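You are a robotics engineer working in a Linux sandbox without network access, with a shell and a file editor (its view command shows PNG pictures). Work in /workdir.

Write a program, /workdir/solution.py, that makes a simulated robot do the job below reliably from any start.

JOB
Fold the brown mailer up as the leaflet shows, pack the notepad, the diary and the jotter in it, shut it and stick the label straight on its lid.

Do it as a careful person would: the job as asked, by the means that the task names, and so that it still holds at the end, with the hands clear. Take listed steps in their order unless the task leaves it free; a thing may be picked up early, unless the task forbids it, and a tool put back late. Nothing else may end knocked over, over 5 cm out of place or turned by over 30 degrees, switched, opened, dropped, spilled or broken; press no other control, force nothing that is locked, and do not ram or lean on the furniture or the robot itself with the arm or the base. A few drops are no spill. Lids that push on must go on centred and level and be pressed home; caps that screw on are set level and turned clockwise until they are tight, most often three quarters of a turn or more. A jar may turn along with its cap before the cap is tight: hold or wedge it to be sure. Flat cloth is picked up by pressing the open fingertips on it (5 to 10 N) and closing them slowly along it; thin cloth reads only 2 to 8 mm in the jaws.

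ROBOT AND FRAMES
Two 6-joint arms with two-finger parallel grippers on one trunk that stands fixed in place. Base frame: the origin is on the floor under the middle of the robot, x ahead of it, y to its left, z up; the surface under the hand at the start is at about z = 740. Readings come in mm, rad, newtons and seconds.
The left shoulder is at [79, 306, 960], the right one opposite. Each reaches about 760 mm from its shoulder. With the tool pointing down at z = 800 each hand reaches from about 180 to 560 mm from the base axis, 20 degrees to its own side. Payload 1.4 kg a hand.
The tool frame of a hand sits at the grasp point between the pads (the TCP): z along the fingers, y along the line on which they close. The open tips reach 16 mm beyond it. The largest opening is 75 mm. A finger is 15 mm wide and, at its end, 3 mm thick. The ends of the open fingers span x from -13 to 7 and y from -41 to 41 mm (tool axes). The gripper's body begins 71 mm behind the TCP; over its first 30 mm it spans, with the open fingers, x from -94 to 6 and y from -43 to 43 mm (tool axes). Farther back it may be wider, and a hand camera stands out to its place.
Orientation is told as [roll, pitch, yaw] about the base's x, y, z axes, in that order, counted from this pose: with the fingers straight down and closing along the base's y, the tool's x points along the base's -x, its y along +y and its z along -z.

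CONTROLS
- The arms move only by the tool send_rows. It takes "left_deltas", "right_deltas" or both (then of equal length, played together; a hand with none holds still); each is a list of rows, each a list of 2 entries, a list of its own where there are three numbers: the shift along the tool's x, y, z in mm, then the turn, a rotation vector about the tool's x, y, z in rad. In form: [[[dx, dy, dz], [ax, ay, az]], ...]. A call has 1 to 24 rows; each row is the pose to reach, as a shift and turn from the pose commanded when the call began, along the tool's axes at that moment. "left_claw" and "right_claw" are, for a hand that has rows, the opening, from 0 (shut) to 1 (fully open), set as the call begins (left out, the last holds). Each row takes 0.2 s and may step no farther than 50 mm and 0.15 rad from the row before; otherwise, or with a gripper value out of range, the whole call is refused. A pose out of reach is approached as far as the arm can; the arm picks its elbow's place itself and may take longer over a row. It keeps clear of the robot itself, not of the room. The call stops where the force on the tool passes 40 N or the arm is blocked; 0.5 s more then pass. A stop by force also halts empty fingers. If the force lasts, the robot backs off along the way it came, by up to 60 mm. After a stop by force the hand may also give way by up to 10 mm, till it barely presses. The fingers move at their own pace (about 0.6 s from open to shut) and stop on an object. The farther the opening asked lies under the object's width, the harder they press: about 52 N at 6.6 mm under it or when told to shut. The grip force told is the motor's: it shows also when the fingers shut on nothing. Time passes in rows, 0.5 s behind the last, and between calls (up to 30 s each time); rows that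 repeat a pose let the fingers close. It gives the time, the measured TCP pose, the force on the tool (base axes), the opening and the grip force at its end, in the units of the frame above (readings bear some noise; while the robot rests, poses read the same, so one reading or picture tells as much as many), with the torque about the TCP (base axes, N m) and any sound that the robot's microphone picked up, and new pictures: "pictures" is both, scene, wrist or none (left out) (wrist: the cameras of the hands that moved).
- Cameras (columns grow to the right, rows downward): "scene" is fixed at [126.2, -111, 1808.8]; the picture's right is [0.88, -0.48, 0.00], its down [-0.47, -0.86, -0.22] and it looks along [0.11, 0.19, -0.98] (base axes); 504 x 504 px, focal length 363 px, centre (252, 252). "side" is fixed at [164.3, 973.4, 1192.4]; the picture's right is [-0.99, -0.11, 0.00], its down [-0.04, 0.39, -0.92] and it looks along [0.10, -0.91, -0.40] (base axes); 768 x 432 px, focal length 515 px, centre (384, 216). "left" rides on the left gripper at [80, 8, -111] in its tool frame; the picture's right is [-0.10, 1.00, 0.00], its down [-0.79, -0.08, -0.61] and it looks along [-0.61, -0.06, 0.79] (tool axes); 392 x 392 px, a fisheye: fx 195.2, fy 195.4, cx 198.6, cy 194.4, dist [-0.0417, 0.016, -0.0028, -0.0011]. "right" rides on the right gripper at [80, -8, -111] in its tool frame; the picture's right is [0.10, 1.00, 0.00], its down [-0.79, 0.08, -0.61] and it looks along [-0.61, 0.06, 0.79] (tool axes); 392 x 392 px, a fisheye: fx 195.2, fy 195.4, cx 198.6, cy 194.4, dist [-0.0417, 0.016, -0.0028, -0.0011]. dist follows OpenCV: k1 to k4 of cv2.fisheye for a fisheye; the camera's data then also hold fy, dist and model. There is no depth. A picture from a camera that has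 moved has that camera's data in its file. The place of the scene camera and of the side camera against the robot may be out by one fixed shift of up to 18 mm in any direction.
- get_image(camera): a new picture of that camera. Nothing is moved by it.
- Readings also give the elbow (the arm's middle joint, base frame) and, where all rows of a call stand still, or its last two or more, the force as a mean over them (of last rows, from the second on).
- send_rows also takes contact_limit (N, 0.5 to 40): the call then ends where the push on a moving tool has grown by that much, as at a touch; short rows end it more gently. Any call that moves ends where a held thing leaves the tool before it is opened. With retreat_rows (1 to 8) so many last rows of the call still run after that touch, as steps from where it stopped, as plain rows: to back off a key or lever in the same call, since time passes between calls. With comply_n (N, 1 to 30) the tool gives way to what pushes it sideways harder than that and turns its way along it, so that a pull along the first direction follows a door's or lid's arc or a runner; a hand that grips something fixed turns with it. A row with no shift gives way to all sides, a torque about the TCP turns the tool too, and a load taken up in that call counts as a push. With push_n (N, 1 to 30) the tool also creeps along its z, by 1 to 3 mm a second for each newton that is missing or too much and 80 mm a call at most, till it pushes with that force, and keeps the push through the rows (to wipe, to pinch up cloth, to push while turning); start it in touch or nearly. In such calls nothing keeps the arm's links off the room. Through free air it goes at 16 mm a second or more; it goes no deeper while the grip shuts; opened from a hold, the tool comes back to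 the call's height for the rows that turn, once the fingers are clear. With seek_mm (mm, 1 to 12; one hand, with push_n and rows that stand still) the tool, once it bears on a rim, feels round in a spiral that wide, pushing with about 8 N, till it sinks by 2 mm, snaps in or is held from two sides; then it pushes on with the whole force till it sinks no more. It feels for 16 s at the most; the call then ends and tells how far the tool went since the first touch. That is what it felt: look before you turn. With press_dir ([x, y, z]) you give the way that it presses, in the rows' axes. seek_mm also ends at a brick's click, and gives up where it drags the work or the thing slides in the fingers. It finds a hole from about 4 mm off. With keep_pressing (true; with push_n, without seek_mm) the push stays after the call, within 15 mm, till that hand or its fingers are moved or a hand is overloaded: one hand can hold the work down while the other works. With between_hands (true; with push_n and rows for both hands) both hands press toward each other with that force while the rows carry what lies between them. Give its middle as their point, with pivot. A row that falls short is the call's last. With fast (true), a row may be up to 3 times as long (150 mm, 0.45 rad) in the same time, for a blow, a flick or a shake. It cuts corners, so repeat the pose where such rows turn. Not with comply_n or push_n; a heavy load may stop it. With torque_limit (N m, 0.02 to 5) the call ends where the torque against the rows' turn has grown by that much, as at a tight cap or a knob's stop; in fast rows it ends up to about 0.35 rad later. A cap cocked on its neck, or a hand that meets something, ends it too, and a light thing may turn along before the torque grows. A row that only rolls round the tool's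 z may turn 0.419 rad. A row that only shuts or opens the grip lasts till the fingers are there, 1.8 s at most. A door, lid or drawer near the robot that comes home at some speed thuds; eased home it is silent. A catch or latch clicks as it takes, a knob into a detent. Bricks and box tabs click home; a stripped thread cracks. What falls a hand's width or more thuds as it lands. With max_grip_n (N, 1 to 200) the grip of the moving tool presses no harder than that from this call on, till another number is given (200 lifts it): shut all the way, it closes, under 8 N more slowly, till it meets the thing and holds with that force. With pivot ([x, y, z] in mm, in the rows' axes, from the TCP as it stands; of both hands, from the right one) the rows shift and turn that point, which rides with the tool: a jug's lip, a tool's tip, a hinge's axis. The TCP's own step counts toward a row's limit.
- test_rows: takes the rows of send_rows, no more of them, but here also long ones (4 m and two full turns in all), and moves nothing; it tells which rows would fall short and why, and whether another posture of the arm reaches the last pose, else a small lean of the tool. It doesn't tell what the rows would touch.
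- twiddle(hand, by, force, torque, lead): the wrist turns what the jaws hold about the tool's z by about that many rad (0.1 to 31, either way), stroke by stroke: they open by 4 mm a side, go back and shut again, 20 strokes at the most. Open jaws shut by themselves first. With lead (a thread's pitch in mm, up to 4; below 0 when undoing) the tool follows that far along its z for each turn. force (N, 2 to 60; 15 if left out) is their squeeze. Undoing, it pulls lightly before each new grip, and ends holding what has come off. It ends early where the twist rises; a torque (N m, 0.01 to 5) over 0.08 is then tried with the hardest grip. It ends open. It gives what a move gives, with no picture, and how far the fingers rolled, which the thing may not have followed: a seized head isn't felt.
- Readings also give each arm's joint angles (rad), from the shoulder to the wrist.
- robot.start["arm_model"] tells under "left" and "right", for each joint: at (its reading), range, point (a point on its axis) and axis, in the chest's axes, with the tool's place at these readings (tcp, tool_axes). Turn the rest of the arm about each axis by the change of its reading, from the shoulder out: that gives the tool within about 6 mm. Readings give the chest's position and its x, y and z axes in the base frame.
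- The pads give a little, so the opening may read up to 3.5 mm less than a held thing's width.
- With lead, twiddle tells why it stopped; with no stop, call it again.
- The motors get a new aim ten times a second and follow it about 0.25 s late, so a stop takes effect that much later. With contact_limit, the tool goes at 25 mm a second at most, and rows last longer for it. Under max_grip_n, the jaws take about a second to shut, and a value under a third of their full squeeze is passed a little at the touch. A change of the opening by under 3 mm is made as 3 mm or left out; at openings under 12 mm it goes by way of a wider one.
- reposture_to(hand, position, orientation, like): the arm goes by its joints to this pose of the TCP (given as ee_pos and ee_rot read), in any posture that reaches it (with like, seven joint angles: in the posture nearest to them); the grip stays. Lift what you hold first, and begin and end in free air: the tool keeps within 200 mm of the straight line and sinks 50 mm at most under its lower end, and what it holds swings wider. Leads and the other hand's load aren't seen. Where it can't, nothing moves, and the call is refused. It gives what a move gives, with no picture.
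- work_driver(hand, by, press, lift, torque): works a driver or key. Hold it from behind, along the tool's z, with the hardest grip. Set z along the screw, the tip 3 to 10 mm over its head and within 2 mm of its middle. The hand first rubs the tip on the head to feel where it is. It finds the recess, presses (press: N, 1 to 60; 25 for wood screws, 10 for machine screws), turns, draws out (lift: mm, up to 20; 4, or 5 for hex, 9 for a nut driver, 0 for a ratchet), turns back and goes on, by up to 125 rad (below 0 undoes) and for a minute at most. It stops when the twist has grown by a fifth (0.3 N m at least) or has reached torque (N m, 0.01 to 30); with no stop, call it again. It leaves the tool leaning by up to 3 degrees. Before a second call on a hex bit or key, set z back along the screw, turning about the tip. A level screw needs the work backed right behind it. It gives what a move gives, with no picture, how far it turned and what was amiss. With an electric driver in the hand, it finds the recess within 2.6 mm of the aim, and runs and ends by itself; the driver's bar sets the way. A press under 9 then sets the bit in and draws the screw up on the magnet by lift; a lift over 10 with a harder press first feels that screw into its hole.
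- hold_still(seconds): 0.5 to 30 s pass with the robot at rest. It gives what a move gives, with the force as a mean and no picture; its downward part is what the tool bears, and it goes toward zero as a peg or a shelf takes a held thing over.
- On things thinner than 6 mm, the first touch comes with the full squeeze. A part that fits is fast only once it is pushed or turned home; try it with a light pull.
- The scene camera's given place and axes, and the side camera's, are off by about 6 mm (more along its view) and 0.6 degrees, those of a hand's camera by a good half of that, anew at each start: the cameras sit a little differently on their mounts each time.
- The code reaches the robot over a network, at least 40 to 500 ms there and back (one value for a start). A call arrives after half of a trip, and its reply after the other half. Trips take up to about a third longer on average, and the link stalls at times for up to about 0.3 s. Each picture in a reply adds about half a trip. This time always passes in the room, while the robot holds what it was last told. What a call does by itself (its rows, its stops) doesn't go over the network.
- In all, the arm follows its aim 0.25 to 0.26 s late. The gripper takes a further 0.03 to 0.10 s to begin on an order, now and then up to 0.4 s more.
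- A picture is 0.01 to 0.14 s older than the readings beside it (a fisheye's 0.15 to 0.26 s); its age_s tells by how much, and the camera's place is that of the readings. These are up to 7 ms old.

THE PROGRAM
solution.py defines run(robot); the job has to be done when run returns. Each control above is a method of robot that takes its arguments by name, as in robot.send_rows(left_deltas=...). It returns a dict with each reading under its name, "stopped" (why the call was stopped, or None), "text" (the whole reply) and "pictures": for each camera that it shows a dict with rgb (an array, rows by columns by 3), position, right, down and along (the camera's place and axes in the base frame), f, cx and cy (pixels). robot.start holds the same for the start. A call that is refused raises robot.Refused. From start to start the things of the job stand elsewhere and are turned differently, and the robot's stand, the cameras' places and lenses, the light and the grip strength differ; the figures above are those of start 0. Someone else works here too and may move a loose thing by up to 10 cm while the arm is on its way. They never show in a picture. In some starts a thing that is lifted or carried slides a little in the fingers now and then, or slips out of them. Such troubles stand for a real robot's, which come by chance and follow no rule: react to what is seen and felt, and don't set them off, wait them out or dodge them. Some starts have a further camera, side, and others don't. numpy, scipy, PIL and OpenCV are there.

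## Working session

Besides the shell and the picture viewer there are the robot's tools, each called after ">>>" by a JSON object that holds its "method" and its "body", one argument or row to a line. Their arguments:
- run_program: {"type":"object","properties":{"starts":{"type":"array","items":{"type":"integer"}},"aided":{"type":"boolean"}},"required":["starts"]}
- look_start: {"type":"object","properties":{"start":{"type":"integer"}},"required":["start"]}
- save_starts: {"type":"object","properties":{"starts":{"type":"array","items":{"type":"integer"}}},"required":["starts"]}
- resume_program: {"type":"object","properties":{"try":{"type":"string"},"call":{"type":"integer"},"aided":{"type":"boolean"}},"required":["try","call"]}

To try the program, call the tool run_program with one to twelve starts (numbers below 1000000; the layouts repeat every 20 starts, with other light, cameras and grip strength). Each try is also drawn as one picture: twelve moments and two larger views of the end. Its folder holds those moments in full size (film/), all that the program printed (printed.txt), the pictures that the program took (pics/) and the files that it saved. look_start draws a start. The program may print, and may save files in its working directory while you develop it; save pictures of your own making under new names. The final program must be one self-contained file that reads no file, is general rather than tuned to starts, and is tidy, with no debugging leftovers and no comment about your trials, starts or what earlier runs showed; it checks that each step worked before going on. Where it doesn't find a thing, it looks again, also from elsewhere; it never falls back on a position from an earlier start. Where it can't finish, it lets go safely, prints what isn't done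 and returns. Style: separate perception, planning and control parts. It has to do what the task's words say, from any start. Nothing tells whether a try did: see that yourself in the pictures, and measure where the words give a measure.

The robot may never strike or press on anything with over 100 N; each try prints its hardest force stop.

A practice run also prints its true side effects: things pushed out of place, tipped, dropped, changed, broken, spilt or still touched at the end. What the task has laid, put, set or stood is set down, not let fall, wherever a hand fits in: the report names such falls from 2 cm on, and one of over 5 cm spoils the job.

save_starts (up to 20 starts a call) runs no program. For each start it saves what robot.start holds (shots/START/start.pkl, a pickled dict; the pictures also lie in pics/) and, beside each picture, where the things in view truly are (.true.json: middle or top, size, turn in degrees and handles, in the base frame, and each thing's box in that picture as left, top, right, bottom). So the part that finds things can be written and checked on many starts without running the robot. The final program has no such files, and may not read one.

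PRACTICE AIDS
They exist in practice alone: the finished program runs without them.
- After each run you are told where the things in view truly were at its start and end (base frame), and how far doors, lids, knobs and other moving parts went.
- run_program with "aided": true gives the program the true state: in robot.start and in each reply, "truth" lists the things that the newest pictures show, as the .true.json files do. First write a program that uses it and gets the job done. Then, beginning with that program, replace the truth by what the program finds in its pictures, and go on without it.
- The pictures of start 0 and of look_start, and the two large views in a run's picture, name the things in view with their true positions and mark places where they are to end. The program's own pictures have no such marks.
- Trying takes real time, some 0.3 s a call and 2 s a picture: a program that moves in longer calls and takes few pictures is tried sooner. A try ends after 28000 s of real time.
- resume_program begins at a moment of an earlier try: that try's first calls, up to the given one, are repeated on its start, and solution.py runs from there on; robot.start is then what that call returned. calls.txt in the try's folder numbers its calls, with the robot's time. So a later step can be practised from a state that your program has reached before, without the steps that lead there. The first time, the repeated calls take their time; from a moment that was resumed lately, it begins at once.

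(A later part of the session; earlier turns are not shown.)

```bash
cd /workdir && wc -l src/*.py && cat src/a_geometry.py src/b_arm.py
```

```text
  169 src/a_geometry.py
  122 src/b_arm.py
  179 src/c_vision.py
   96 src/d_scene.py
  154 src/e_control.py
  226 src/g_job.py
  946 total
"""Fold a roll-end mailer, pack three books into it, shut it and label it.

Lengths are in mm and angles in degrees unless a name says otherwise.  The
mailer's frame has its origin under the middle of the floor panel, u toward
the lid, v to the left and z up.
"""
import re

import cv2
import numpy as np
from scipy import ndimage
from scipy.optimize import least_squares
from scipy.spatial.transform import Rotation

# =============================================================================
# Geometry
# =============================================================================

TABLE_Z = 740.0
HANDS = ("left", "right")
SIDE = {"left": 1, "right": -1}
OTHER = {"left": "right", "right": "left"}
TOOL_DOWN = np.diag([-1.0, 1.0, -1.0])


def vec(*a):
    return np.array(a, float)


def unit(v):
    return np.asarray(v, float) / np.linalg.norm(v)


def rot(w):
    """Rotation matrix of a rotation vector (rad)."""
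    x, y, z = w
    angle = (x * x + y * y + z * z) ** 0.5
    if angle < 1e-12:
        return np.eye(3)
    k = np.array([[0, -z, y], [z, 0, -x], [-y, x, 0]]) / angle
    return np.eye(3) + np.sin(angle) * k + (1 - np.cos(angle)) * (k @ k)


def rotvec(matrix):
    return Rotation.from_matrix(matrix).as_rotvec()


def rx(deg):
    return rot((np.radians(deg), 0, 0))


def ry(deg):
    return rot((0, np.radians(deg), 0))


def rz(deg):
    return rot((0, 0, np.radians(deg)))


def wrap(deg, period=360.0):
    return (deg + period / 2) % period - period / 2


class Pose:
    """A rigid motion: a rotation R, then a shift p."""

    def __init__(self, p=(0, 0, 0), R=None):
        self.p = np.array(p, float)
        self.R = np.eye(3) if R is None else R

    def __matmul__(self, other):
        return Pose(self.p + self.R @ other.p, self.R @ other.R)

    def __call__(self, points):
        return np.asarray(points, float) @ self.R.T + self.p

    def inv(self):
        return Pose(-self.R.T @ self.p, self.R.T)

    def shifted(self, d):
        return Pose(self.p + d, self.R)

    def toward(self, other, share):
        turn = rotvec(self.R.T @ other.R)
        return Pose(self.p + share * (other.p - self.p), self.R @ rot(share * turn))

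    def gap(self, other):
        """Distance (mm) and angle (rad) to another pose."""
        return np.linalg.norm(other.p - self.p), np.linalg.norm(rotvec(self.R.T @ other.R))

    @property
    def yaw(self):
        return np.degrees(np.arctan2(self.R[1, 0], self.R[0, 0]))


def on_table(x, y, yaw):
    return Pose((x, y, TABLE_Z), rz(yaw))


# ---- The die-cut blank ------------------------------------------------------

CARD = 3.0


def arc(u, v, radius, start, end, n=6):
    return [(u + radius * np.cos(a), v + radius * np.sin(a)) for a in np.radians(np.linspace(start, end, n))]


def both_sides(half):
    return half + [(u, -v) for u, v in reversed(half)]


def die_cut():
    """name -> (parent, a point of its crease, the crease's axis, outline), parents first."""
    panels = {
        "floor": (None, None, None, both_sides([(-59, 108.2), (59, 108.2)])),
        "front": ("floor", (-59, 0), (0, 1),
                  both_sides([(-106.5, 0.01), (-107.8, 5), (-111.5, 8.7), (-116.5, 10), (-116.5, 105), (-59, 105)])),
        "back": ("floor", (59, 0), (0, -1), both_sides([(59, 105), (117, 105)])),
        "lid": ("back", (117, 0), (0, -1), both_sides([(117, 97.5), (231, 97.5)])),
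        "tuck": ("lid", (231, 0), (0, -1), both_sides([(231, 92.5)] + arc(263.5, 72.5, 20, 90, 0))),
    }
    ear = [(61.5, 105), (61.5, 155), (65, 159.5), (100, 159.5), (114, 135), (115, 105)]
    flaps = {
        "front ear": ("front", 105, [(-u, v) for u, v in ear]),
        "back ear": ("back", 105, ear),
        "outer": ("floor", 108.2, [(-59, 108.2), (-59, 166.3), (59, 166.3), (59, 108.2)]),
        "top": ("outer", 166.3, [(-56, 166.3), (-56, 173.2), (56, 173.2), (56, 166.3)]),
        "inner": ("top", 173.2, [(-56, 173.2), (-53, 228.5), (53, 228.5), (56, 173.2)]),
        "wing": ("lid", 97.5, [(119.5, 97.5), (125, 113), (135, 126), (150, 137), (169, 146), (207.5, 146),
                               (225, 97.5)]),
    }
    for hand, s in SIDE.items():
        for name, (parent, v, outline) in flaps.items():
            parent = f"{hand} {parent}" if parent in flaps else parent
            panels[f"{hand} {name}"] = (parent, (0, s * v), (s, 0), [(a, s * b) for a, b in outline])
    return panels


PANELS = die_cut()
CREASES = [name for name in PANELS if name != "floor"]


def panel_poses(folds):
    """Where each panel's flat coordinates go, in the mailer's frame, at these crease angles."""
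    poses = {}
    for name, (parent, point, axis, _) in PANELS.items():
        if parent is None:
            poses[name] = Pose()
            continue
        R = rot(np.radians(folds.get(name, 0.0)) * vec(*axis, 0))
        pivot = vec(*point, CARD / 2)
        poses[name] = poses[parent] @ Pose(pivot - R @ pivot, R)
    return poses


def outline_samples(outline, spacing):
    """Points along a polygon, with the outward normal at each."""
    corners = np.array(outline, float)
    following = np.roll(corners, -1, 0)
    sense = np.sign(np.sum(corners[:, 0] * following[:, 1] - corners[:, 1] * following[:, 0]))
    points, normals = [], []
    for a, b in zip(corners, following):
        length = np.linalg.norm(b - a)
        count = int(round(length / spacing))
        for i in range(count):
            points.append(a + (b - a) * (i + 0.5) / count)
            normals.append(sense * vec(b[1] - a[1], a[0] - b[0]) / length)
    return np.array(points), np.array(normals)


# =============================================================================
# The arm's model
# =============================================================================

JOINTS = [0, 1, 3, 4, 5, 6]                                  # the third listed joint is a dummy
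STIFFNESS = vec(80, 80, 80, 12, 12, 12)                      # N m / rad
FRICTION = np.radians([0.26, 0.75, 0.55, 0.42, 0.44, 0.40])  # how far a moving joint trails its aim
TIP = vec(2, 0, 16)                                          # the shut fingertips in the tool's frame
FULL_OPENING = 75.0


def camera_mount(hand):
    s = SIDE[hand]
    axes = np.column_stack([(-0.097 * s, 0.9953, 0), (-0.7875, -0.0767 * s, -0.6115), (-0.6086, -0.0595 * s, 0.7913)])
    return Pose((80.3, 7.9 * s, -111.3), Rotation.from_matrix(axes).as_matrix())


def nudge(x):
    """A small rigid motion from three shifts and three turns."""
    return Pose(x[:3], rot(np.radians(x[3:6])))


class ArmModel:
    """Kinematics of one arm, as its motors tell it and, after calibration, as it truly is.

    errors: joint offsets (6), camera mount (6), arm base (6), sag under gravity (5).
    """

    ERROR_MEAN = np.r_[np.zeros(16), -0.8, 0, 0.05, 0.04, 0.25, 0.5, 0.4]
    ERROR_SIGMA = np.r_[[1.5] * 6, [3.0] * 3, [0.4] * 3, [4.0] * 3, 1.0, 1.5, 0.5, 0.03, 0.05, 0.15, 0.4, 0.3]

    def __init__(self, start, hand):
        model = start["arm_model"][hand]
        chest = Pose(start["chest position"], np.array(start["chest axes"], float).T)
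        self.at = np.array(model["at"])[JOINTS]
        self.low, self.high = np.array(model["range"])[JOINTS].T
        self.points = chest(np.array(model["point"])[JOINTS])
        self.axes = np.array([unit(a) for a in np.array(model["axis"])[JOINTS]]) @ chest.R.T
        self.home = chest @ Pose(model["tcp"], Rotation.from_matrix(np.array(model["tool_axes"]).T).as_matrix())
        self.mount = camera_mount(hand)
        self.errors = self.ERROR_MEAN.copy()

    def chain(self, q):
        """The tool's pose, and a point on and the direction of each joint's axis."""
        R, shift = np.eye(3), np.zeros(3)
        points, axes = np.empty((6, 3)), np.empty((6, 3))
        for i in range(6):
            points[i], axes[i] = R @ self.points[i] + shift, R @ self.axes[i]
            R = R @ rot(self.axes[i] * (q[i] - self.at[i]))
            shift = points[i] - R @ self.points[i]
        return Pose(shift, R) @ self.home, points, axes

    def told(self, q):
        return self.chain(q)[0]

    def gravity_torque(self, q):
        tool, points, axes = self.chain(q)
        centres = np.array([points[0], (points[1] + points[2]) / 2, (points[2] + points[3]) / 2,
                            points[4], points[5], tool((-40, 0, -85))])
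        weights = np.triu(np.ones((6, 6))) * vec(0, 1.3, 1.0, 0.45, 0.4, 0.7) * 9.81e-3
        lever = weights @ centres - weights.sum(1)[:, None] * points
        return lever[:, 0] * axes[:, 1] - lever[:, 1] * axes[:, 0]

    def true(self, q, errors=None, torque=None):
        e = self.errors if errors is None else errors
        torque = self.gravity_torque(q) if torque is None else torque
        sag = np.r_[0, e[18:22] * torque[1:5], e[22] * np.tanh(torque[5] / 0.05)]
        base = Pose(self.points[0]) @ nudge(e[12:18]) @ Pose(-self.points[0])
        return base @ self.told(q + np.radians(e[:6] + sag))

    def camera(self, q, errors=None, torque=None):
        e = self.errors if errors is None else errors
        return self.true(q, e, torque) @ self.mount @ nudge(e[6:12])

    def solve(self, target, seed, forward=None, margin=0.0):
        """Joint angles that bring the tool to a pose, and what is left over (mm)."""
        q = np.array(seed, float)
        for _ in range(40):
            tool, points, axes = self.chain(q)
            now = forward(q) if forward else tool
            miss = np.r_[target.p - now.p, 200 * rotvec(target.R @ now.R.T)]
            if np.linalg.norm(miss) < 0.05:
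                break
            J = np.hstack([np.cross(axes, tool.p - points), 200 * axes]).T
            step = J.T @ np.linalg.solve(J @ J.T + 25 * np.eye(6), miss)
            q = np.clip(q + step * min(1.0, 0.4 / np.abs(step).max()), self.low + margin, self.high - margin)
        return q, np.linalg.norm(miss)

    def give(self, q, aim):
        """How far the soft joints must be aimed beyond q to exert the aim's force and torque."""
        tool, points, axes = self.chain(q)
        return (np.cross(axes, tool(aim.point) - points) @ aim.force + axes @ aim.torque) * 1e-3 / STIFFNESS


def hand_axes(yaw=0.0, forward=0.0, left=0.0):
    """The tool turned by yaw about the vertical, its fingers then swung forward and to the left."""
    swing = np.radians(vec(left, -forward, 0))
    return rot(swing) @ rz(yaw) @ TOOL_DOWN


class Aim:
    """Where a point of the tool shall be, how the tool is turned, and what force it shall exert there."""

    torque = np.zeros(3)

    def __init__(self, place, R, force=(0, 0, 0), point=TIP, torque=(0, 0, 0)):
        self.place, self.R = np.array(place, float), R
        self.force, self.point, self.torque = (np.array(a, float) for a in (force, point, torque))

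    @property
    def pose(self):
        return Pose(self.place - self.R @ self.point, self.R)

    def toward(self, other, share):
        here = Pose(self.pose(other.point), self.R).toward(Pose(other.place, other.R), share)
        return Aim(here.p, here.R, self.force + share * (other.force - self.force), other.point,
                   self.torque + share * (other.torque - self.torque))

    def shifted(self, d, force=None):
        return Aim(self.place + d, self.R, self.force if force is None else force, self.point)
```

```bash
cd /workdir && cat src/e_control.py src/g_job.py harness.py solution.py
```

```text
# =============================================================================
# Control
# =============================================================================

class Failed(Exception):
    """A step did not work."""


class Blocked(Failed):
    """A move was stopped or fell short."""


class Arm:
    """One arm's state: what was read last, what is aimed at and what was commanded for it."""

    def __init__(self, start, hand):
        self.hand = hand
        self.model = ArmModel(start, hand)
        self.q = self.model.at.copy()
        self.read(start)
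        self.restart()

    def read(self, reply):
        h = self.hand
        R = Rotation.from_euler("xyz", reply[f"{h}_ee_rot"]).as_matrix() @ TOOL_DOWN
        self.reading = Pose(reply[f"{h}_ee_pos"], R)
        self.q = self.model.solve(self.reading, np.array(reply[f"{h}_joint angles"])[JOINTS])[0]
        self.width = reply[f"{h}_width"]
        self.force = np.array(reply[f"{h}_ft_force"], float)

    def restart(self):
        """Take the arm's present place as its aim and its command."""
        self.command = self.reading
        self.aim_q, self.slack = self.q.copy(), np.zeros(6)
        self.aim = Aim(self.tip(), self.pose.R)

    @property
    def pose(self):
        return self.model.true(self.q)

    def tip(self, point=TIP):
        return self.pose(point)

    def commands(self, aims):
        """For each aim: the joints it needs, the lead against their friction, and the pose to command."""
        q, slack, out = self.aim_q, self.slack, []
        for aim in aims:
            new, miss = self.model.solve(aim.pose, q, self.model.true, margin=0.02)
            if miss > 3:
                raise Blocked(f"the {self.hand} hand cannot reach {aim.place.round()}")
            slack = np.clip(slack + (new - q) / np.radians(0.2), -1, 1)
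            q = new
            joints = q + FRICTION * slack + self.model.give(q, aim)
            out.append((aim, q, slack, self.model.told(np.clip(joints, self.model.low, self.model.high))))
        return out


class Rig:
    """Both arms, moved by true poses and forces."""

    ROW_TIME, ROW_SHIFT, ROW_TURN, ROWS = 0.2, 48.0, 0.145, 24

    def __init__(self, robot):
        self.robot = robot
        self.arms = {hand: Arm(robot.start, hand) for hand in HANDS}
        self.cameras = set(robot.start["pictures"])
        self.heard = ""

    def __getitem__(self, hand):
        return self.arms[hand]

    def picture(self, camera):
        return Picture(camera, self.robot.get_image(camera=camera)["pictures"][camera])

    def move(self, paths, speed=200.0, claws=None, rest=0, **options):
        """Run the hands together through their lists of aims; claws are openings in mm."""
        paths = {h: p if isinstance(p, list) else [p] for h, p in paths.items()}
        rows = self._rows(paths, speed)
        plan = {h: self[h].commands(aims + aims[-1:] * rest) for h, aims in rows.items()}
        self._send(plan, claws or {}, options)

    def grip(self, hand, opening, rows=3, **options):
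        arm = self[hand]
        self._send({hand: [(arm.aim, arm.aim_q, arm.slack, arm.command)] * rows}, {hand: opening}, options)

    def settle(self, hands, tolerance=1.0, tries=3):
        """Work off what friction has left between hands in free air and their aims."""
        for attempt in range(tries):
            plan = {}
            for arm in (self[h] for h in hands):
                if np.linalg.norm(arm.tip(arm.aim.point) - arm.aim.place) < tolerance:
                    continue
                left = arm.aim_q - arm.q
                ahead = arm.model.solve(arm.command, arm.q)[0] - arm.q
                lead = np.where(np.sign(ahead) == np.sign(left), np.abs(ahead), 0.9 * FRICTION)
                lead = np.clip(lead, 0.7 * FRICTION, 2.0 * FRICTION) * np.sign(left)
                lead = np.where(np.abs(left) > np.radians(0.07), lead, 0.0)
                plan[arm.hand] = [(arm.aim, arm.aim_q, np.clip(lead / FRICTION, -1, 1),
                                   arm.model.told(arm.aim_q + lead))] * 2
            if not plan:
                return
            self._send(plan, {}, {})

    def _rows(self, paths, speed):
        rows = {h: [] for h in paths}
        now = {h: self[h].aim for h in paths}
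        for leg in range(max(map(len, paths.values()))):
            goals = {h: path[min(leg, len(path) - 1)] for h, path in paths.items()}
            count = 1
            for h, goal in goals.items():
                shift, turn = Pose(now[h].pose(goal.point), now[h].R).gap(Pose(goal.place, goal.R))
                count = max(count, shift / min(speed * self.ROW_TIME, 40.0), turn / 0.12,
                            np.linalg.norm(goal.force - now[h].force) / 3.0)
            count = int(np.ceil(count))
            for h, goal in goals.items():
                rows[h] += [now[h].toward(goal, (i + 1) / count) for i in range(count)]
            now = goals
        return rows

    def _split_long_rows(self, plan):
        last = {h: self[h].command for h in plan}
        out = {h: [] for h in plan}
        for row in zip(*plan.values()):
            row = dict(zip(plan, row))
            gaps = np.array([last[h].gap(row[h][3]) for h in plan])
            count = max(1, int(np.ceil((gaps / (self.ROW_SHIFT, self.ROW_TURN)).max())))
            for h in plan:
                out[h] += [row[h][:3] + (last[h].toward(row[h][3], (i + 1) / count),) for i in range(count)]
                last[h] = row[h][3]
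        return out

    def _send(self, plan, claws, options):
        plan = self._split_long_rows(plan)
        self.heard = ""
        for first in range(0, len(next(iter(plan.values()))), self.ROWS):
            call = dict(options)
            for h, rows in plan.items():
                steps = [self[h].command.inv() @ row[3] for row in rows[first:first + self.ROWS]]
                call[f"{h}_deltas"] = [[s.p.tolist(), rotvec(s.R).tolist()] for s in steps]
                if h in claws:
                    call[f"{h}_claw"] = float(np.clip(claws[h] / FULL_OPENING, 0, 1))
            reply = self.robot.send_rows(**call)
            self.heard += reply["text"]
            for arm in self.arms.values():
                arm.read(reply)
            if reply["stopped"] or "out of reach" in reply["text"]:
                for h in plan:
                    self[h].restart()
                raise Blocked(reply["stopped"] or re.search(r".*out of reach.*", reply["text"]).group())
            for h, rows in plan.items():
                arm = self[h]
                arm.aim, arm.aim_q, arm.slack, arm.command = rows[first:first + self.ROWS][-1]


# =============================================================================
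# The job
# =============================================================================

OUTER_PAD = TIP + (0, FULL_OPENING / 2, 0)


class Job:
    def __init__(self, robot):
        self.rig = Rig(robot)
        self.calibration = None
        self.box = None
        self.folds = {}

    def aim(self, hand, place, turn=(0, 0, 0), force=(0, 0, 0), point=TIP, torque=(0, 0, 0), frame=None):
        """An aim in the mailer's frame, told for the left hand and mirrored for the right.

        turn: the yaw, then how far the fingers swing forward and inward.
        """
        s = SIDE[hand]
        mirror = vec(1, s, 1)
        frame = frame or self.box
        return Aim(frame(mirror * place), frame.R @ hand_axes(s * turn[0], turn[1], -s * turn[2]),
                   self.box.R @ (mirror * force), mirror * point, self.box.R @ (s * mirror * torque))

    def here(self, hand):
        arm = self.rig[hand]
        return self.box.inv()(arm.tip(arm.aim.point)) * (1, SIDE[hand], 1)

    def survey(self):
        rig = self.rig
        self.box = on_table(340, 0, 0)
        rig.move({h: self.aim(h, (-20, 340, 200)) for h in HANDS})
        blank = find_blank([rig.picture(c) for c in ("scene", "left", "right")])
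        self.calibration = Calibration({h: rig[h].model for h in HANDS}, blank)
        for camera in rig.cameras - set(HANDS):
            self.calibration.add(rig.picture(camera))
        self.box = on_table(340, 0.6 * blank.p[1], 0)
        for view in (((0, 150, 130), (0, 0, 0)), ((-20, 130, 110), (-70, 0, 35)), ((70, 130, 110), (-25, 25, 20)),
                     ((10, 130, 100), (30, 0, 40)), ((-30, 190, 110), (-50, -10, 5)), ((30, 100, 100), (0, 10, 15))):
            rig.move({h: self.aim(h, *view) for h in HANDS}, rest=1, claws=dict.fromkeys(HANDS, 0))
            for hand in HANDS:
                self.calibration.add(rig.picture(hand))
        self.box = self.calibration.mailer
        for view in (((20, 110, 25), (-45, 15, 25)), ((0, 90, 20), (0, 0, 10))):
            rig.move({h: self.aim(h, *view) for h in HANDS}, rest=1)
            for hand in HANDS:
                self.calibration.add(rig.picture(hand))
        self.box = self.calibration.mailer

    def touch(self, spots):
        """Set fingertips down gently; spots maps a hand to (place, turn, point)."""
        for rise, speed in ((9, 100), (-3, 15)):
            self.rig.move({h: self.aim(h, vec(*place) + (0, 0, rise), turn, point=point)
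                           for h, (place, turn, point) in spots.items()}, speed=speed, rest=int(rise < 0))

    def press(self, hands, newtons):
        rig = self.rig
        rig.move({h: Aim(rig[h].tip(rig[h].aim.point), rig[h].aim.R, (0, 0, -newtons), rig[h].aim.point)
                  for h in hands})

    def lift_off(self, hands, rise=30):
        aims = {h: self.rig[h].aim for h in hands}
        self.rig.move({h: [a.shifted(0, (0, 0, 0)), a.shifted((0, 0, rise), (0, 0, 0))] for h, a in aims.items()})

    def drag(self, goal):
        rig = self.rig
        self.touch({h: ((0, 90, CARD), (0, 0, 10), TIP) for h in HANDS})
        self.press(HANDS, 6)
        paths = {}
        for h in HANDS:
            aim = rig[h].aim
            local = self.box.inv()(aim.place)
            places = [self.box.toward(goal, s)(local) for s in np.linspace(0, 1, 6)]
            paths[h] = [Aim(b, aim.R, aim.force + 2.0 * unit(b - a)) for a, b in zip(places, places[1:])]
        rig.move(paths, speed=60, rest=1)
        self.lift_off(HANDS, 60)
        self.box = goal

    def relocate(self, cameras):
        pictures = [self.rig.picture(c) for c in cameras]
        poses = [self.calibration.camera(p) for p in pictures]
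        box = self.box
        state = lambda x: (poses, box @ Pose((x[0], x[1], 0), rz(x[2])), self.folds)
        x, _, matched, drawn = fit_edges(pictures, state, (15, 15, 6), [24, 16, 10, 6, 3, 2, 2])
        self.box = state(x)[1]
        return matched, drawn

    def hold(self, hand, place, turn, newtons=24):
        self.touch({hand: (place, turn, TIP)})
        self.press([hand], newtons)

    def braced(self, hand, aims, share=0.8):
        """The working hand's aims, and the other hand's, which holds the blank against them."""
        holder = self.rig[OTHER[hand]].aim
        return {hand: aims,
                OTHER[hand]: [holder.shifted(0, (*(-share * a.force[:2]), holder.force[2])) for a in aims]}

    def pry(self, hand, edge, out, radius, turn, point, preload, resist, angle):
        """Lift a flap off the table by the friction of one fingertip pushed against its edge."""
        rig, edge, out, up = self.rig, vec(*edge), vec(*out), vec(0, 0, 1)
        self.touch({hand: (edge + 6 * out, turn, point)})
        start = self.here(hand)
        start += out * ((edge - start) @ out - 2)
        rig.move(self.braced(hand, [self.aim(hand, start, turn, -f * out - 3.5 * up, point) for f in (5, 5, preload)]),
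                 speed=10, rest=1)
        crease = self.here(hand) - radius * out
        aims = []
        for rise in np.r_[0, 0, np.cumsum(np.minimum(np.linspace(0.8, 5, 40), 3.0))]:
            a = min(rise / radius, np.radians(angle))
            radial, tangent = np.cos(a) * out + np.sin(a) * up, np.cos(a) * up - np.sin(a) * out
            aims.append(self.aim(hand, crease + radius * radial, turn,
                                 -preload * radial + resist * min(rise / 6, 1) * tangent, point))
            if a >= np.radians(angle):
                break
        rig.move(self.braced(hand, aims))
        slipped = (self.here(hand) - crease) @ radial < radius - 8
        rig.move(self.braced(hand, [aims[-1].shifted(0, (0, 0, 0)),
                                    self.aim(hand, crease + (radius + 18) * radial, turn, point=point)]), speed=100)
        return not slipped

    def tipped(self, tilt):
        """The mailer's pose when its floor is raised by tilt about the back crease."""
        return self.box @ Pose((59, 0, 0), ry(tilt)) @ Pose((-59, 0, 0))

    def wall(self, name, angle=None, tilt=0.0):
        """The frame in which the front or back wall, at this crease angle, stands upright."""
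        angle = self.folds[name] if angle is None else angle
        return self.tipped(tilt) @ panel_poses({name: angle})[name] @ panel_poses({name: 90})[name].inv()

    def on_lid(self, hand, angle, radius, v, turn, moment=0.0, inward=0.0, gap=1.5, point=TIP):
        """A fingertip on the lid's outer face while the back wall stands at this angle."""
        radial, tangent = ry(-angle)[:, 0], ry(-angle)[:, 2]
        return self.aim(hand, vec(59, v, CARD / 2) + radius * radial - gap * tangent, turn,
                        moment / radius * tangent - inward * radial, point)

    def raise_back_wall(self, hand):
        rig, holder = self.rig, OTHER[hand]
        flat, held = (0, 0, 60), (-90, 25, 25)
        rig.move({hand: self.aim(hand, (185, 165, 40), flat, point=OUTER_PAD),
                  holder: self.aim(holder, (-42, 0, 50), held)}, claws={hand: FULL_OPENING, holder: 0})
        self.hold(holder, (-42, 0, CARD), held, 22)
        rig.move({hand: [self.aim(hand, place, flat, point=OUTER_PAD) for place in ((185, 160, 6), (185, 135, 5))]},
                 speed=50)
        rig.move(self.braced(hand, [self.aim(hand, (185, v, 5), flat, force, OUTER_PAD) for v, force in (
            (115, (0, -2, 1)), (98, (0, -2.5, 1.5)), (82, (0, -2.5, 1.5)))]), speed=30, rest=1)
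        sweep = []
        for angle, radius, moment, v in ((8, 125, 250, 82), (15, 123, 400, 82), (30, 120, 420, 82), (45, 118, 420, 82),
                                         (60, 116, 420, 82), (75, 116, 420, 82), (90, 116, 400, 82), (107, 116, 380, 82),
                                         (90, 120, 200, 82), (70, 124, 50, 82), (50, 128, 0, 82), (42, 128, 0, 175)):
            sweep.append(self.on_lid(hand, angle, radius, v, flat, moment, point=OUTER_PAD))
            sweep[-1].R = sweep[-1].R @ rz(SIDE[hand] * min(angle, 90))
        rig.move(self.braced(hand, sweep), speed=100, rest=1)

    def overfold_back_wall(self, hand):
        rig, holder = self.rig, OTHER[hand]
        self.lift_off([holder], 30)
        rig.move({hand: self.on_lid(hand, 33, 95, 180, (0, 0, 65)),
                  holder: [self.aim(holder, (-45, 150, 50), (-45, 15, 15)), self.aim(holder, (-10, 202, 40))]},
                 claws={hand: 0, holder: 45})
        self.hold(holder, (-10, 202, CARD), (0, 0, 0), 22)
        sweep = [self.on_lid(hand, angle, 88, 72, (np.interp(angle, (70, 170), (0, -60)), 0,
                                                   np.interp(angle, (70, 170), (65, 35))), moment, inward, gap=4)
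                 for angle, moment, inward in ((33, 0, 0), (50, 50, 0), (70, 150, 1), (85, 250, 1.5), (100, 330, 2),
                                               (115, 380, 2), (130, 420, 2), (143, 480, 1.5))]
        rig.move(self.braced(hand, sweep), speed=100, rest=1)
        self.note("over")
        back = [a.shifted(0, 0.4 * a.force) for a in sweep[-2:3:-1]] + [a.shifted(0, (0, 0, 0)) for a in sweep[3:1:-1]]
        rig.move(self.braced(hand, back + [back[-1].shifted(self.box.R @ (0, 100 * SIDE[hand], 10))]))
        self.note("back")

    def tip_back(self, hand):
        rig, turn = self.rig, (-90, 25, 35)
        self.lift_off([OTHER[hand]], 60)
        rig.move({hand: [self.aim(hand, (60, 200, 160), (-45, 10, 45)), self.aim(hand, (0, 170, 175), turn),
                         self.aim(hand, (10, 60, 175), turn)],
                  OTHER[hand]: self.aim(OTHER[hand], (-50, 260, 170), (-90, 20, 15))})
        rig.move({hand: [self.on_lid(hand, angle, 175, 60, turn, gap=-4) for angle in (85, 68, 50, 35, 22)]},
                 speed=120, rest=1)

    def raise_front_wall(self, hand, goal):
        rig, other, turn, grip = self.rig, OTHER[hand], (-90, 0, 20), (-59, 60, 34)
        self.locate()
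        tilt = self.tilt
        rig.move({hand: self.aim(hand, (-59, 70, 85), turn, frame=self.wall("front", 0, tilt))}, claws={hand: 45})
        rig.move({hand: self.aim(hand, grip, turn, frame=self.wall("front", 0, tilt))}, speed=80, rest=1)
        rig.grip(hand, 0, 8, max_grip_n=30)
        self.note("pinched")
        aim = rig[other].aim
        rig.move({other: [aim.shifted(self.box.R @ (0, 60 * SIDE[other], 40)),
                          self.aim(other, (60, 250, 150), (-60, 10, 40))]})
        steps = [(tilt * (1 - share), 100 * share) for share in (0.2, 0.5, 0.8, 1.0)]
        rig.move({hand: [self.aim(hand, grip, turn, (0, 0, -7), frame=self.wall("front", angle, rise))
                         for rise, angle in steps]}, speed=80, rest=1)
        self.note("folded")
        self.locate()
        start, aims = self.box, []
        grip = self.here(hand)
        for share in (0, 0.5, 1):
            self.box = start.toward(goal, share)
            aims.append(self.aim(hand, (-59, grip[1], grip[2] + 2), turn))
        rig.move({hand: aims + [self.aim(hand, (-59, grip[1], grip[2]), turn, (0, 0, -3))]}, speed=80, rest=1)
        self.locate()

    def overfold_front_wall(self, hand):
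        rig, holder, held = self.rig, OTHER[hand], (-60, 15, 40)
        rig.move({holder: self.aim(holder, (10, 90, 70), held)})
        self.hold(holder, (15, 75, CARD), held, 22)
        near, v = TIP - (0, 22, 0), self.here(hand)[1]

        def behind(angle, moment):
            place = self.box.inv()(self.wall("front", angle)((-61, 0, 42))) + (0, v, 0)
            return self.aim(hand, place, (-90, 8, 20), moment / 42 * ry(angle)[:, 2], near)

        rig.move({hand: behind(88, 0)}, claws={hand: 44}, rest=2)
        rig.move(self.braced(hand, [behind(*step) for step in ((95, 330), (110, 380), (128, 420), (143, 600))]),
                 speed=80, rest=1)
        self.note("over")
        back = [behind(*step) for step in ((125, 200), (105, 100), (85, 0), (72, 0))]
        rig.move(self.braced(hand, back + [back[-1].shifted((0, 0, 45))]))
        self.note("back")

    def note(self, tag):
        pass
import sys,pickle,glob,cv2,os,time,numpy as np
import lib
from lib import *
class Rec:
    """dev wrapper: counts calls, logs, keeps pictures with truth"""
    def __init__(s,robot,n=0,verbose=True):
        s.rb=robot; s.start=robot.start; s.Refused=robot.Refused; s.n=n; s.T={}; s.job=None; s.verbose=verbose; s.tag=''
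    def _do(s,name,kw):
        r=getattr(s.rb,name)(**kw); s.n+=1; s.last=r
        for c,p in (r.get('pictures') or {}).items():
            cv2.imwrite(f'pics/p{s.n:03d}{s.tag}_{c}.png',p['rgb'][...,::-1])
            pickle.dump(dict(pic=p,truth=r.get('truth'),box=getattr(s.job,'box',None),folds=dict(getattr(s.job,'folds',{}))),open(f'pics/p{s.n:03d}_{c}.pkl','wb'))
        if r.get('pictures'):
            for t in r.get('truth') or []: s.T[t['name']]=dict(t,n=s.n)
        if name=='send_rows':
            ex=[l for l in r['text'].split('\n') if l and not l.startswith(('time_s','left_','right_','chest','stops so far')) and 'allow a turn' not in l]
            if ex: print(f'   [{s.n}]',' | '.join(ex)[:260])
        return r
    def __getattr__(s,name): return lambda **kw:s._do(name,kw)
def setup(robot,resume=None,at=None,fresh=()):
    sys.stdout=open('log.txt','w',buffering=1); np.set_printoptions(precision=1,suppress=True,linewidth=200)
    if resume:
        n,job=pickle.load(open(glob.glob(f'/workdir/runs/{resume[0]}*/ck_{resume[1]}.pkl')[0],'rb')); rec=Rec(robot,at or n); job.rig.robot=rec
        for h in fresh: job.rig[h].read(robot.start); job.rig[h].restart()
        off=np.linalg.norm(np.array(robot.start['left_ee_pos'])-job.rig['left'].reading.p) if 'left_ee_pos' in robot.start else -1
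        print('resumed at',n,'off',round(off,1))
    else:
        rec=Rec(robot); job=Job(rec)
    rec.job=job; LAST.append(job)
    return job,rec
def guard(f):
    import traceback
    def run(robot):
        try: f(robot)
        except Exception as e:
            tb=traceback.extract_tb(e.__traceback__); print('EXC',type(e).__name__,str(e)[:200],[(t.name,t.lineno) for t in tb][1:])
            if LAST:
                try: show(LAST[0],'at exc'); snap(LAST[0],'exc',('side','left','right'))
                except Exception as e2: print(e2)
    return run
LAST=[]
def ck(job,name):
    rec=job.rig.robot; job.rig.robot=None; pickle.dump((rec.n,job),open(f'ck_{name}.pkl','wb')); job.rig.robot=rec; print('CK',name,rec.n)
def show(job,tag='',hands=HANDS):
    o=[]
    for h in hands:
        a=job.rig[h]; B=job.box.inv(); t=B(a.tip(a.aim.point))
        o.append(f"{h[0]} {t} e{t-B(a.aim.place)} r{np.degrees(a.pose.gap(a.aim.pose)[1]):.0f} F{job.box.R.T@a.force} w{a.width:.0f}")
    print(f' [{job.rig.robot.n}] {tag}',' | '.join(o))
SH={'front wall':'front','back wall':'back','lid':'lid'}
for h in HANDS:
    for a,b in (('front ear','front ear'),('back ear','back ear'),('outer wall','outer'),('wall top','top'),('inner wall','inner'),('lid wing','wing')): SH[f'{h} {a}']=f'{h} {b}'
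def tfolds(truth): return {SH.get(t['name'][13:],'tuck' if 'now' in t else None):t['now'] for t in truth or [] if 'now' in t}
def brief(f): return ' '.join(f"{n if ' ' not in n else n[0].upper()+''.join(w[0] for w in n.split()[1:])}={a:.0f}" for n,a in sorted(f.items()) if abs(a)>.6)
def snap(job,tag,cams=('side',)):
    rec=job.rig.robot; rec.tag='_'+tag; T=[]
    for c in cams: T+=rec.get_image(camera=c).get('truth') or []
    rec.tag=''; m=[t for t in T if t['name']=='brown mailer']
    print(f'  TRUE[{rec.n}] {tag}',(m[-1]['centre'],m[-1]['yaw']+90,m[-1]['tilt']) if m else '',brief(tfolds(T)))
    if m: rec.box=on_table(*m[-1]['centre'][:2],m[-1]['yaw']+90)
    return tfolds(T)
CEN={'back':(88,0),'front':(-87.7,0),'lid':(174.2,0),'tuck':(257,0),'floor':(0,0)}
for h,s in SIDE.items():
    for n,c in (('back ear',(86.7,131)),('front ear',(-86.7,131)),('inner',(0,201.5)),('wing',(175.6,118.5)),('outer',(0,137.4)),('top',(0,169.8))): CEN[f'{h} {n}']=(c[0],s*c[1])
def tstate(T,box,folds):
    """true pose and folds from a truth list; unseen folds are fitted, starting from the given ones"""
    seen=tfolds(T); miss=[n for n in CREASES if n not in seen]; obs={}
    for t in T:
        if 'now' in t: obs[SH.get(t['name'][13:],'tuck')]=t
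        if t['name']=='brown mailer': obs['floor']=t
    def st(x): return Pose(box.p+x[:3],rot(x[3:6]*.01)@box.R),dict(seen,**{n:folds.get(n,0)+a for n,a in zip(miss,x[6:])})
    def res(x):
        B,f=st(x); P=panel_poses(f); r=[x[6:]*.01]
        for n,t in obs.items():
            r.append((B@P[n])((*CEN[n],1.5))-t['centre']-vec(0,0,.5))
            if n!='floor': r.append(50*((B@P[n]).R@vec(*PANELS[n][2],0)-t['axis']))
        return np.concatenate(r)
    return st(least_squares(res,np.zeros(6+len(miss))).x)
def see(job,tag,cams=('side','scene'),use=True):
    rec=job.rig.robot; rec.tag='_'+tag; T=[]
    for c in cams: T+=rec.get_image(camera=c).get('truth') or []
    rec.tag=''; B,f=tstate(T,job.box,job.folds); seen=tfolds(T)
    e=Rotation.from_matrix(B.R).as_euler('ZYX',degrees=True)
    print(f'  TRUE[{rec.n}] {tag}',B.p-(0,0,740),'ypr',e,brief(seen),('| ~'+brief({n:a for n,a in f.items() if n not in seen})) if len(seen)<16 else '')
    job.folds=f; rec.B=B
    if use: job.box=on_table(*B.p[:2],B.yaw) if np.abs(e[1:]).max()<4 else job.box
    return B,f
NOTE=dict(cams=('side',),on=True)
def _note(job,tag):
    if NOTE['on']: show(job,tag); keep=dict(job.folds); see(job,tag,NOTE['cams'],False); job.folds=keep
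Job.note=_note
def _locate(job,*a,**k):
    B,f=see(job,'loc',('side','scene'),False); job.tilt=np.degrees(np.arcsin(-B.R[2,0]))
    job.box=on_table(*(B((59,0,0))[:2]-rz(B.yaw)[:2,0]*59),B.yaw)
Job.locate=_locate
import sys
sys.path.insert(0,'/workdir')
from harness import *
@guard
def run(robot):
    job,rec=setup(robot,('037','carried')); rig=job.rig
    A=job.aim; here=job.here; L,R='left','right'
    job.overfold_front_wall(R); job.locate(); ck(job,'walls')
```

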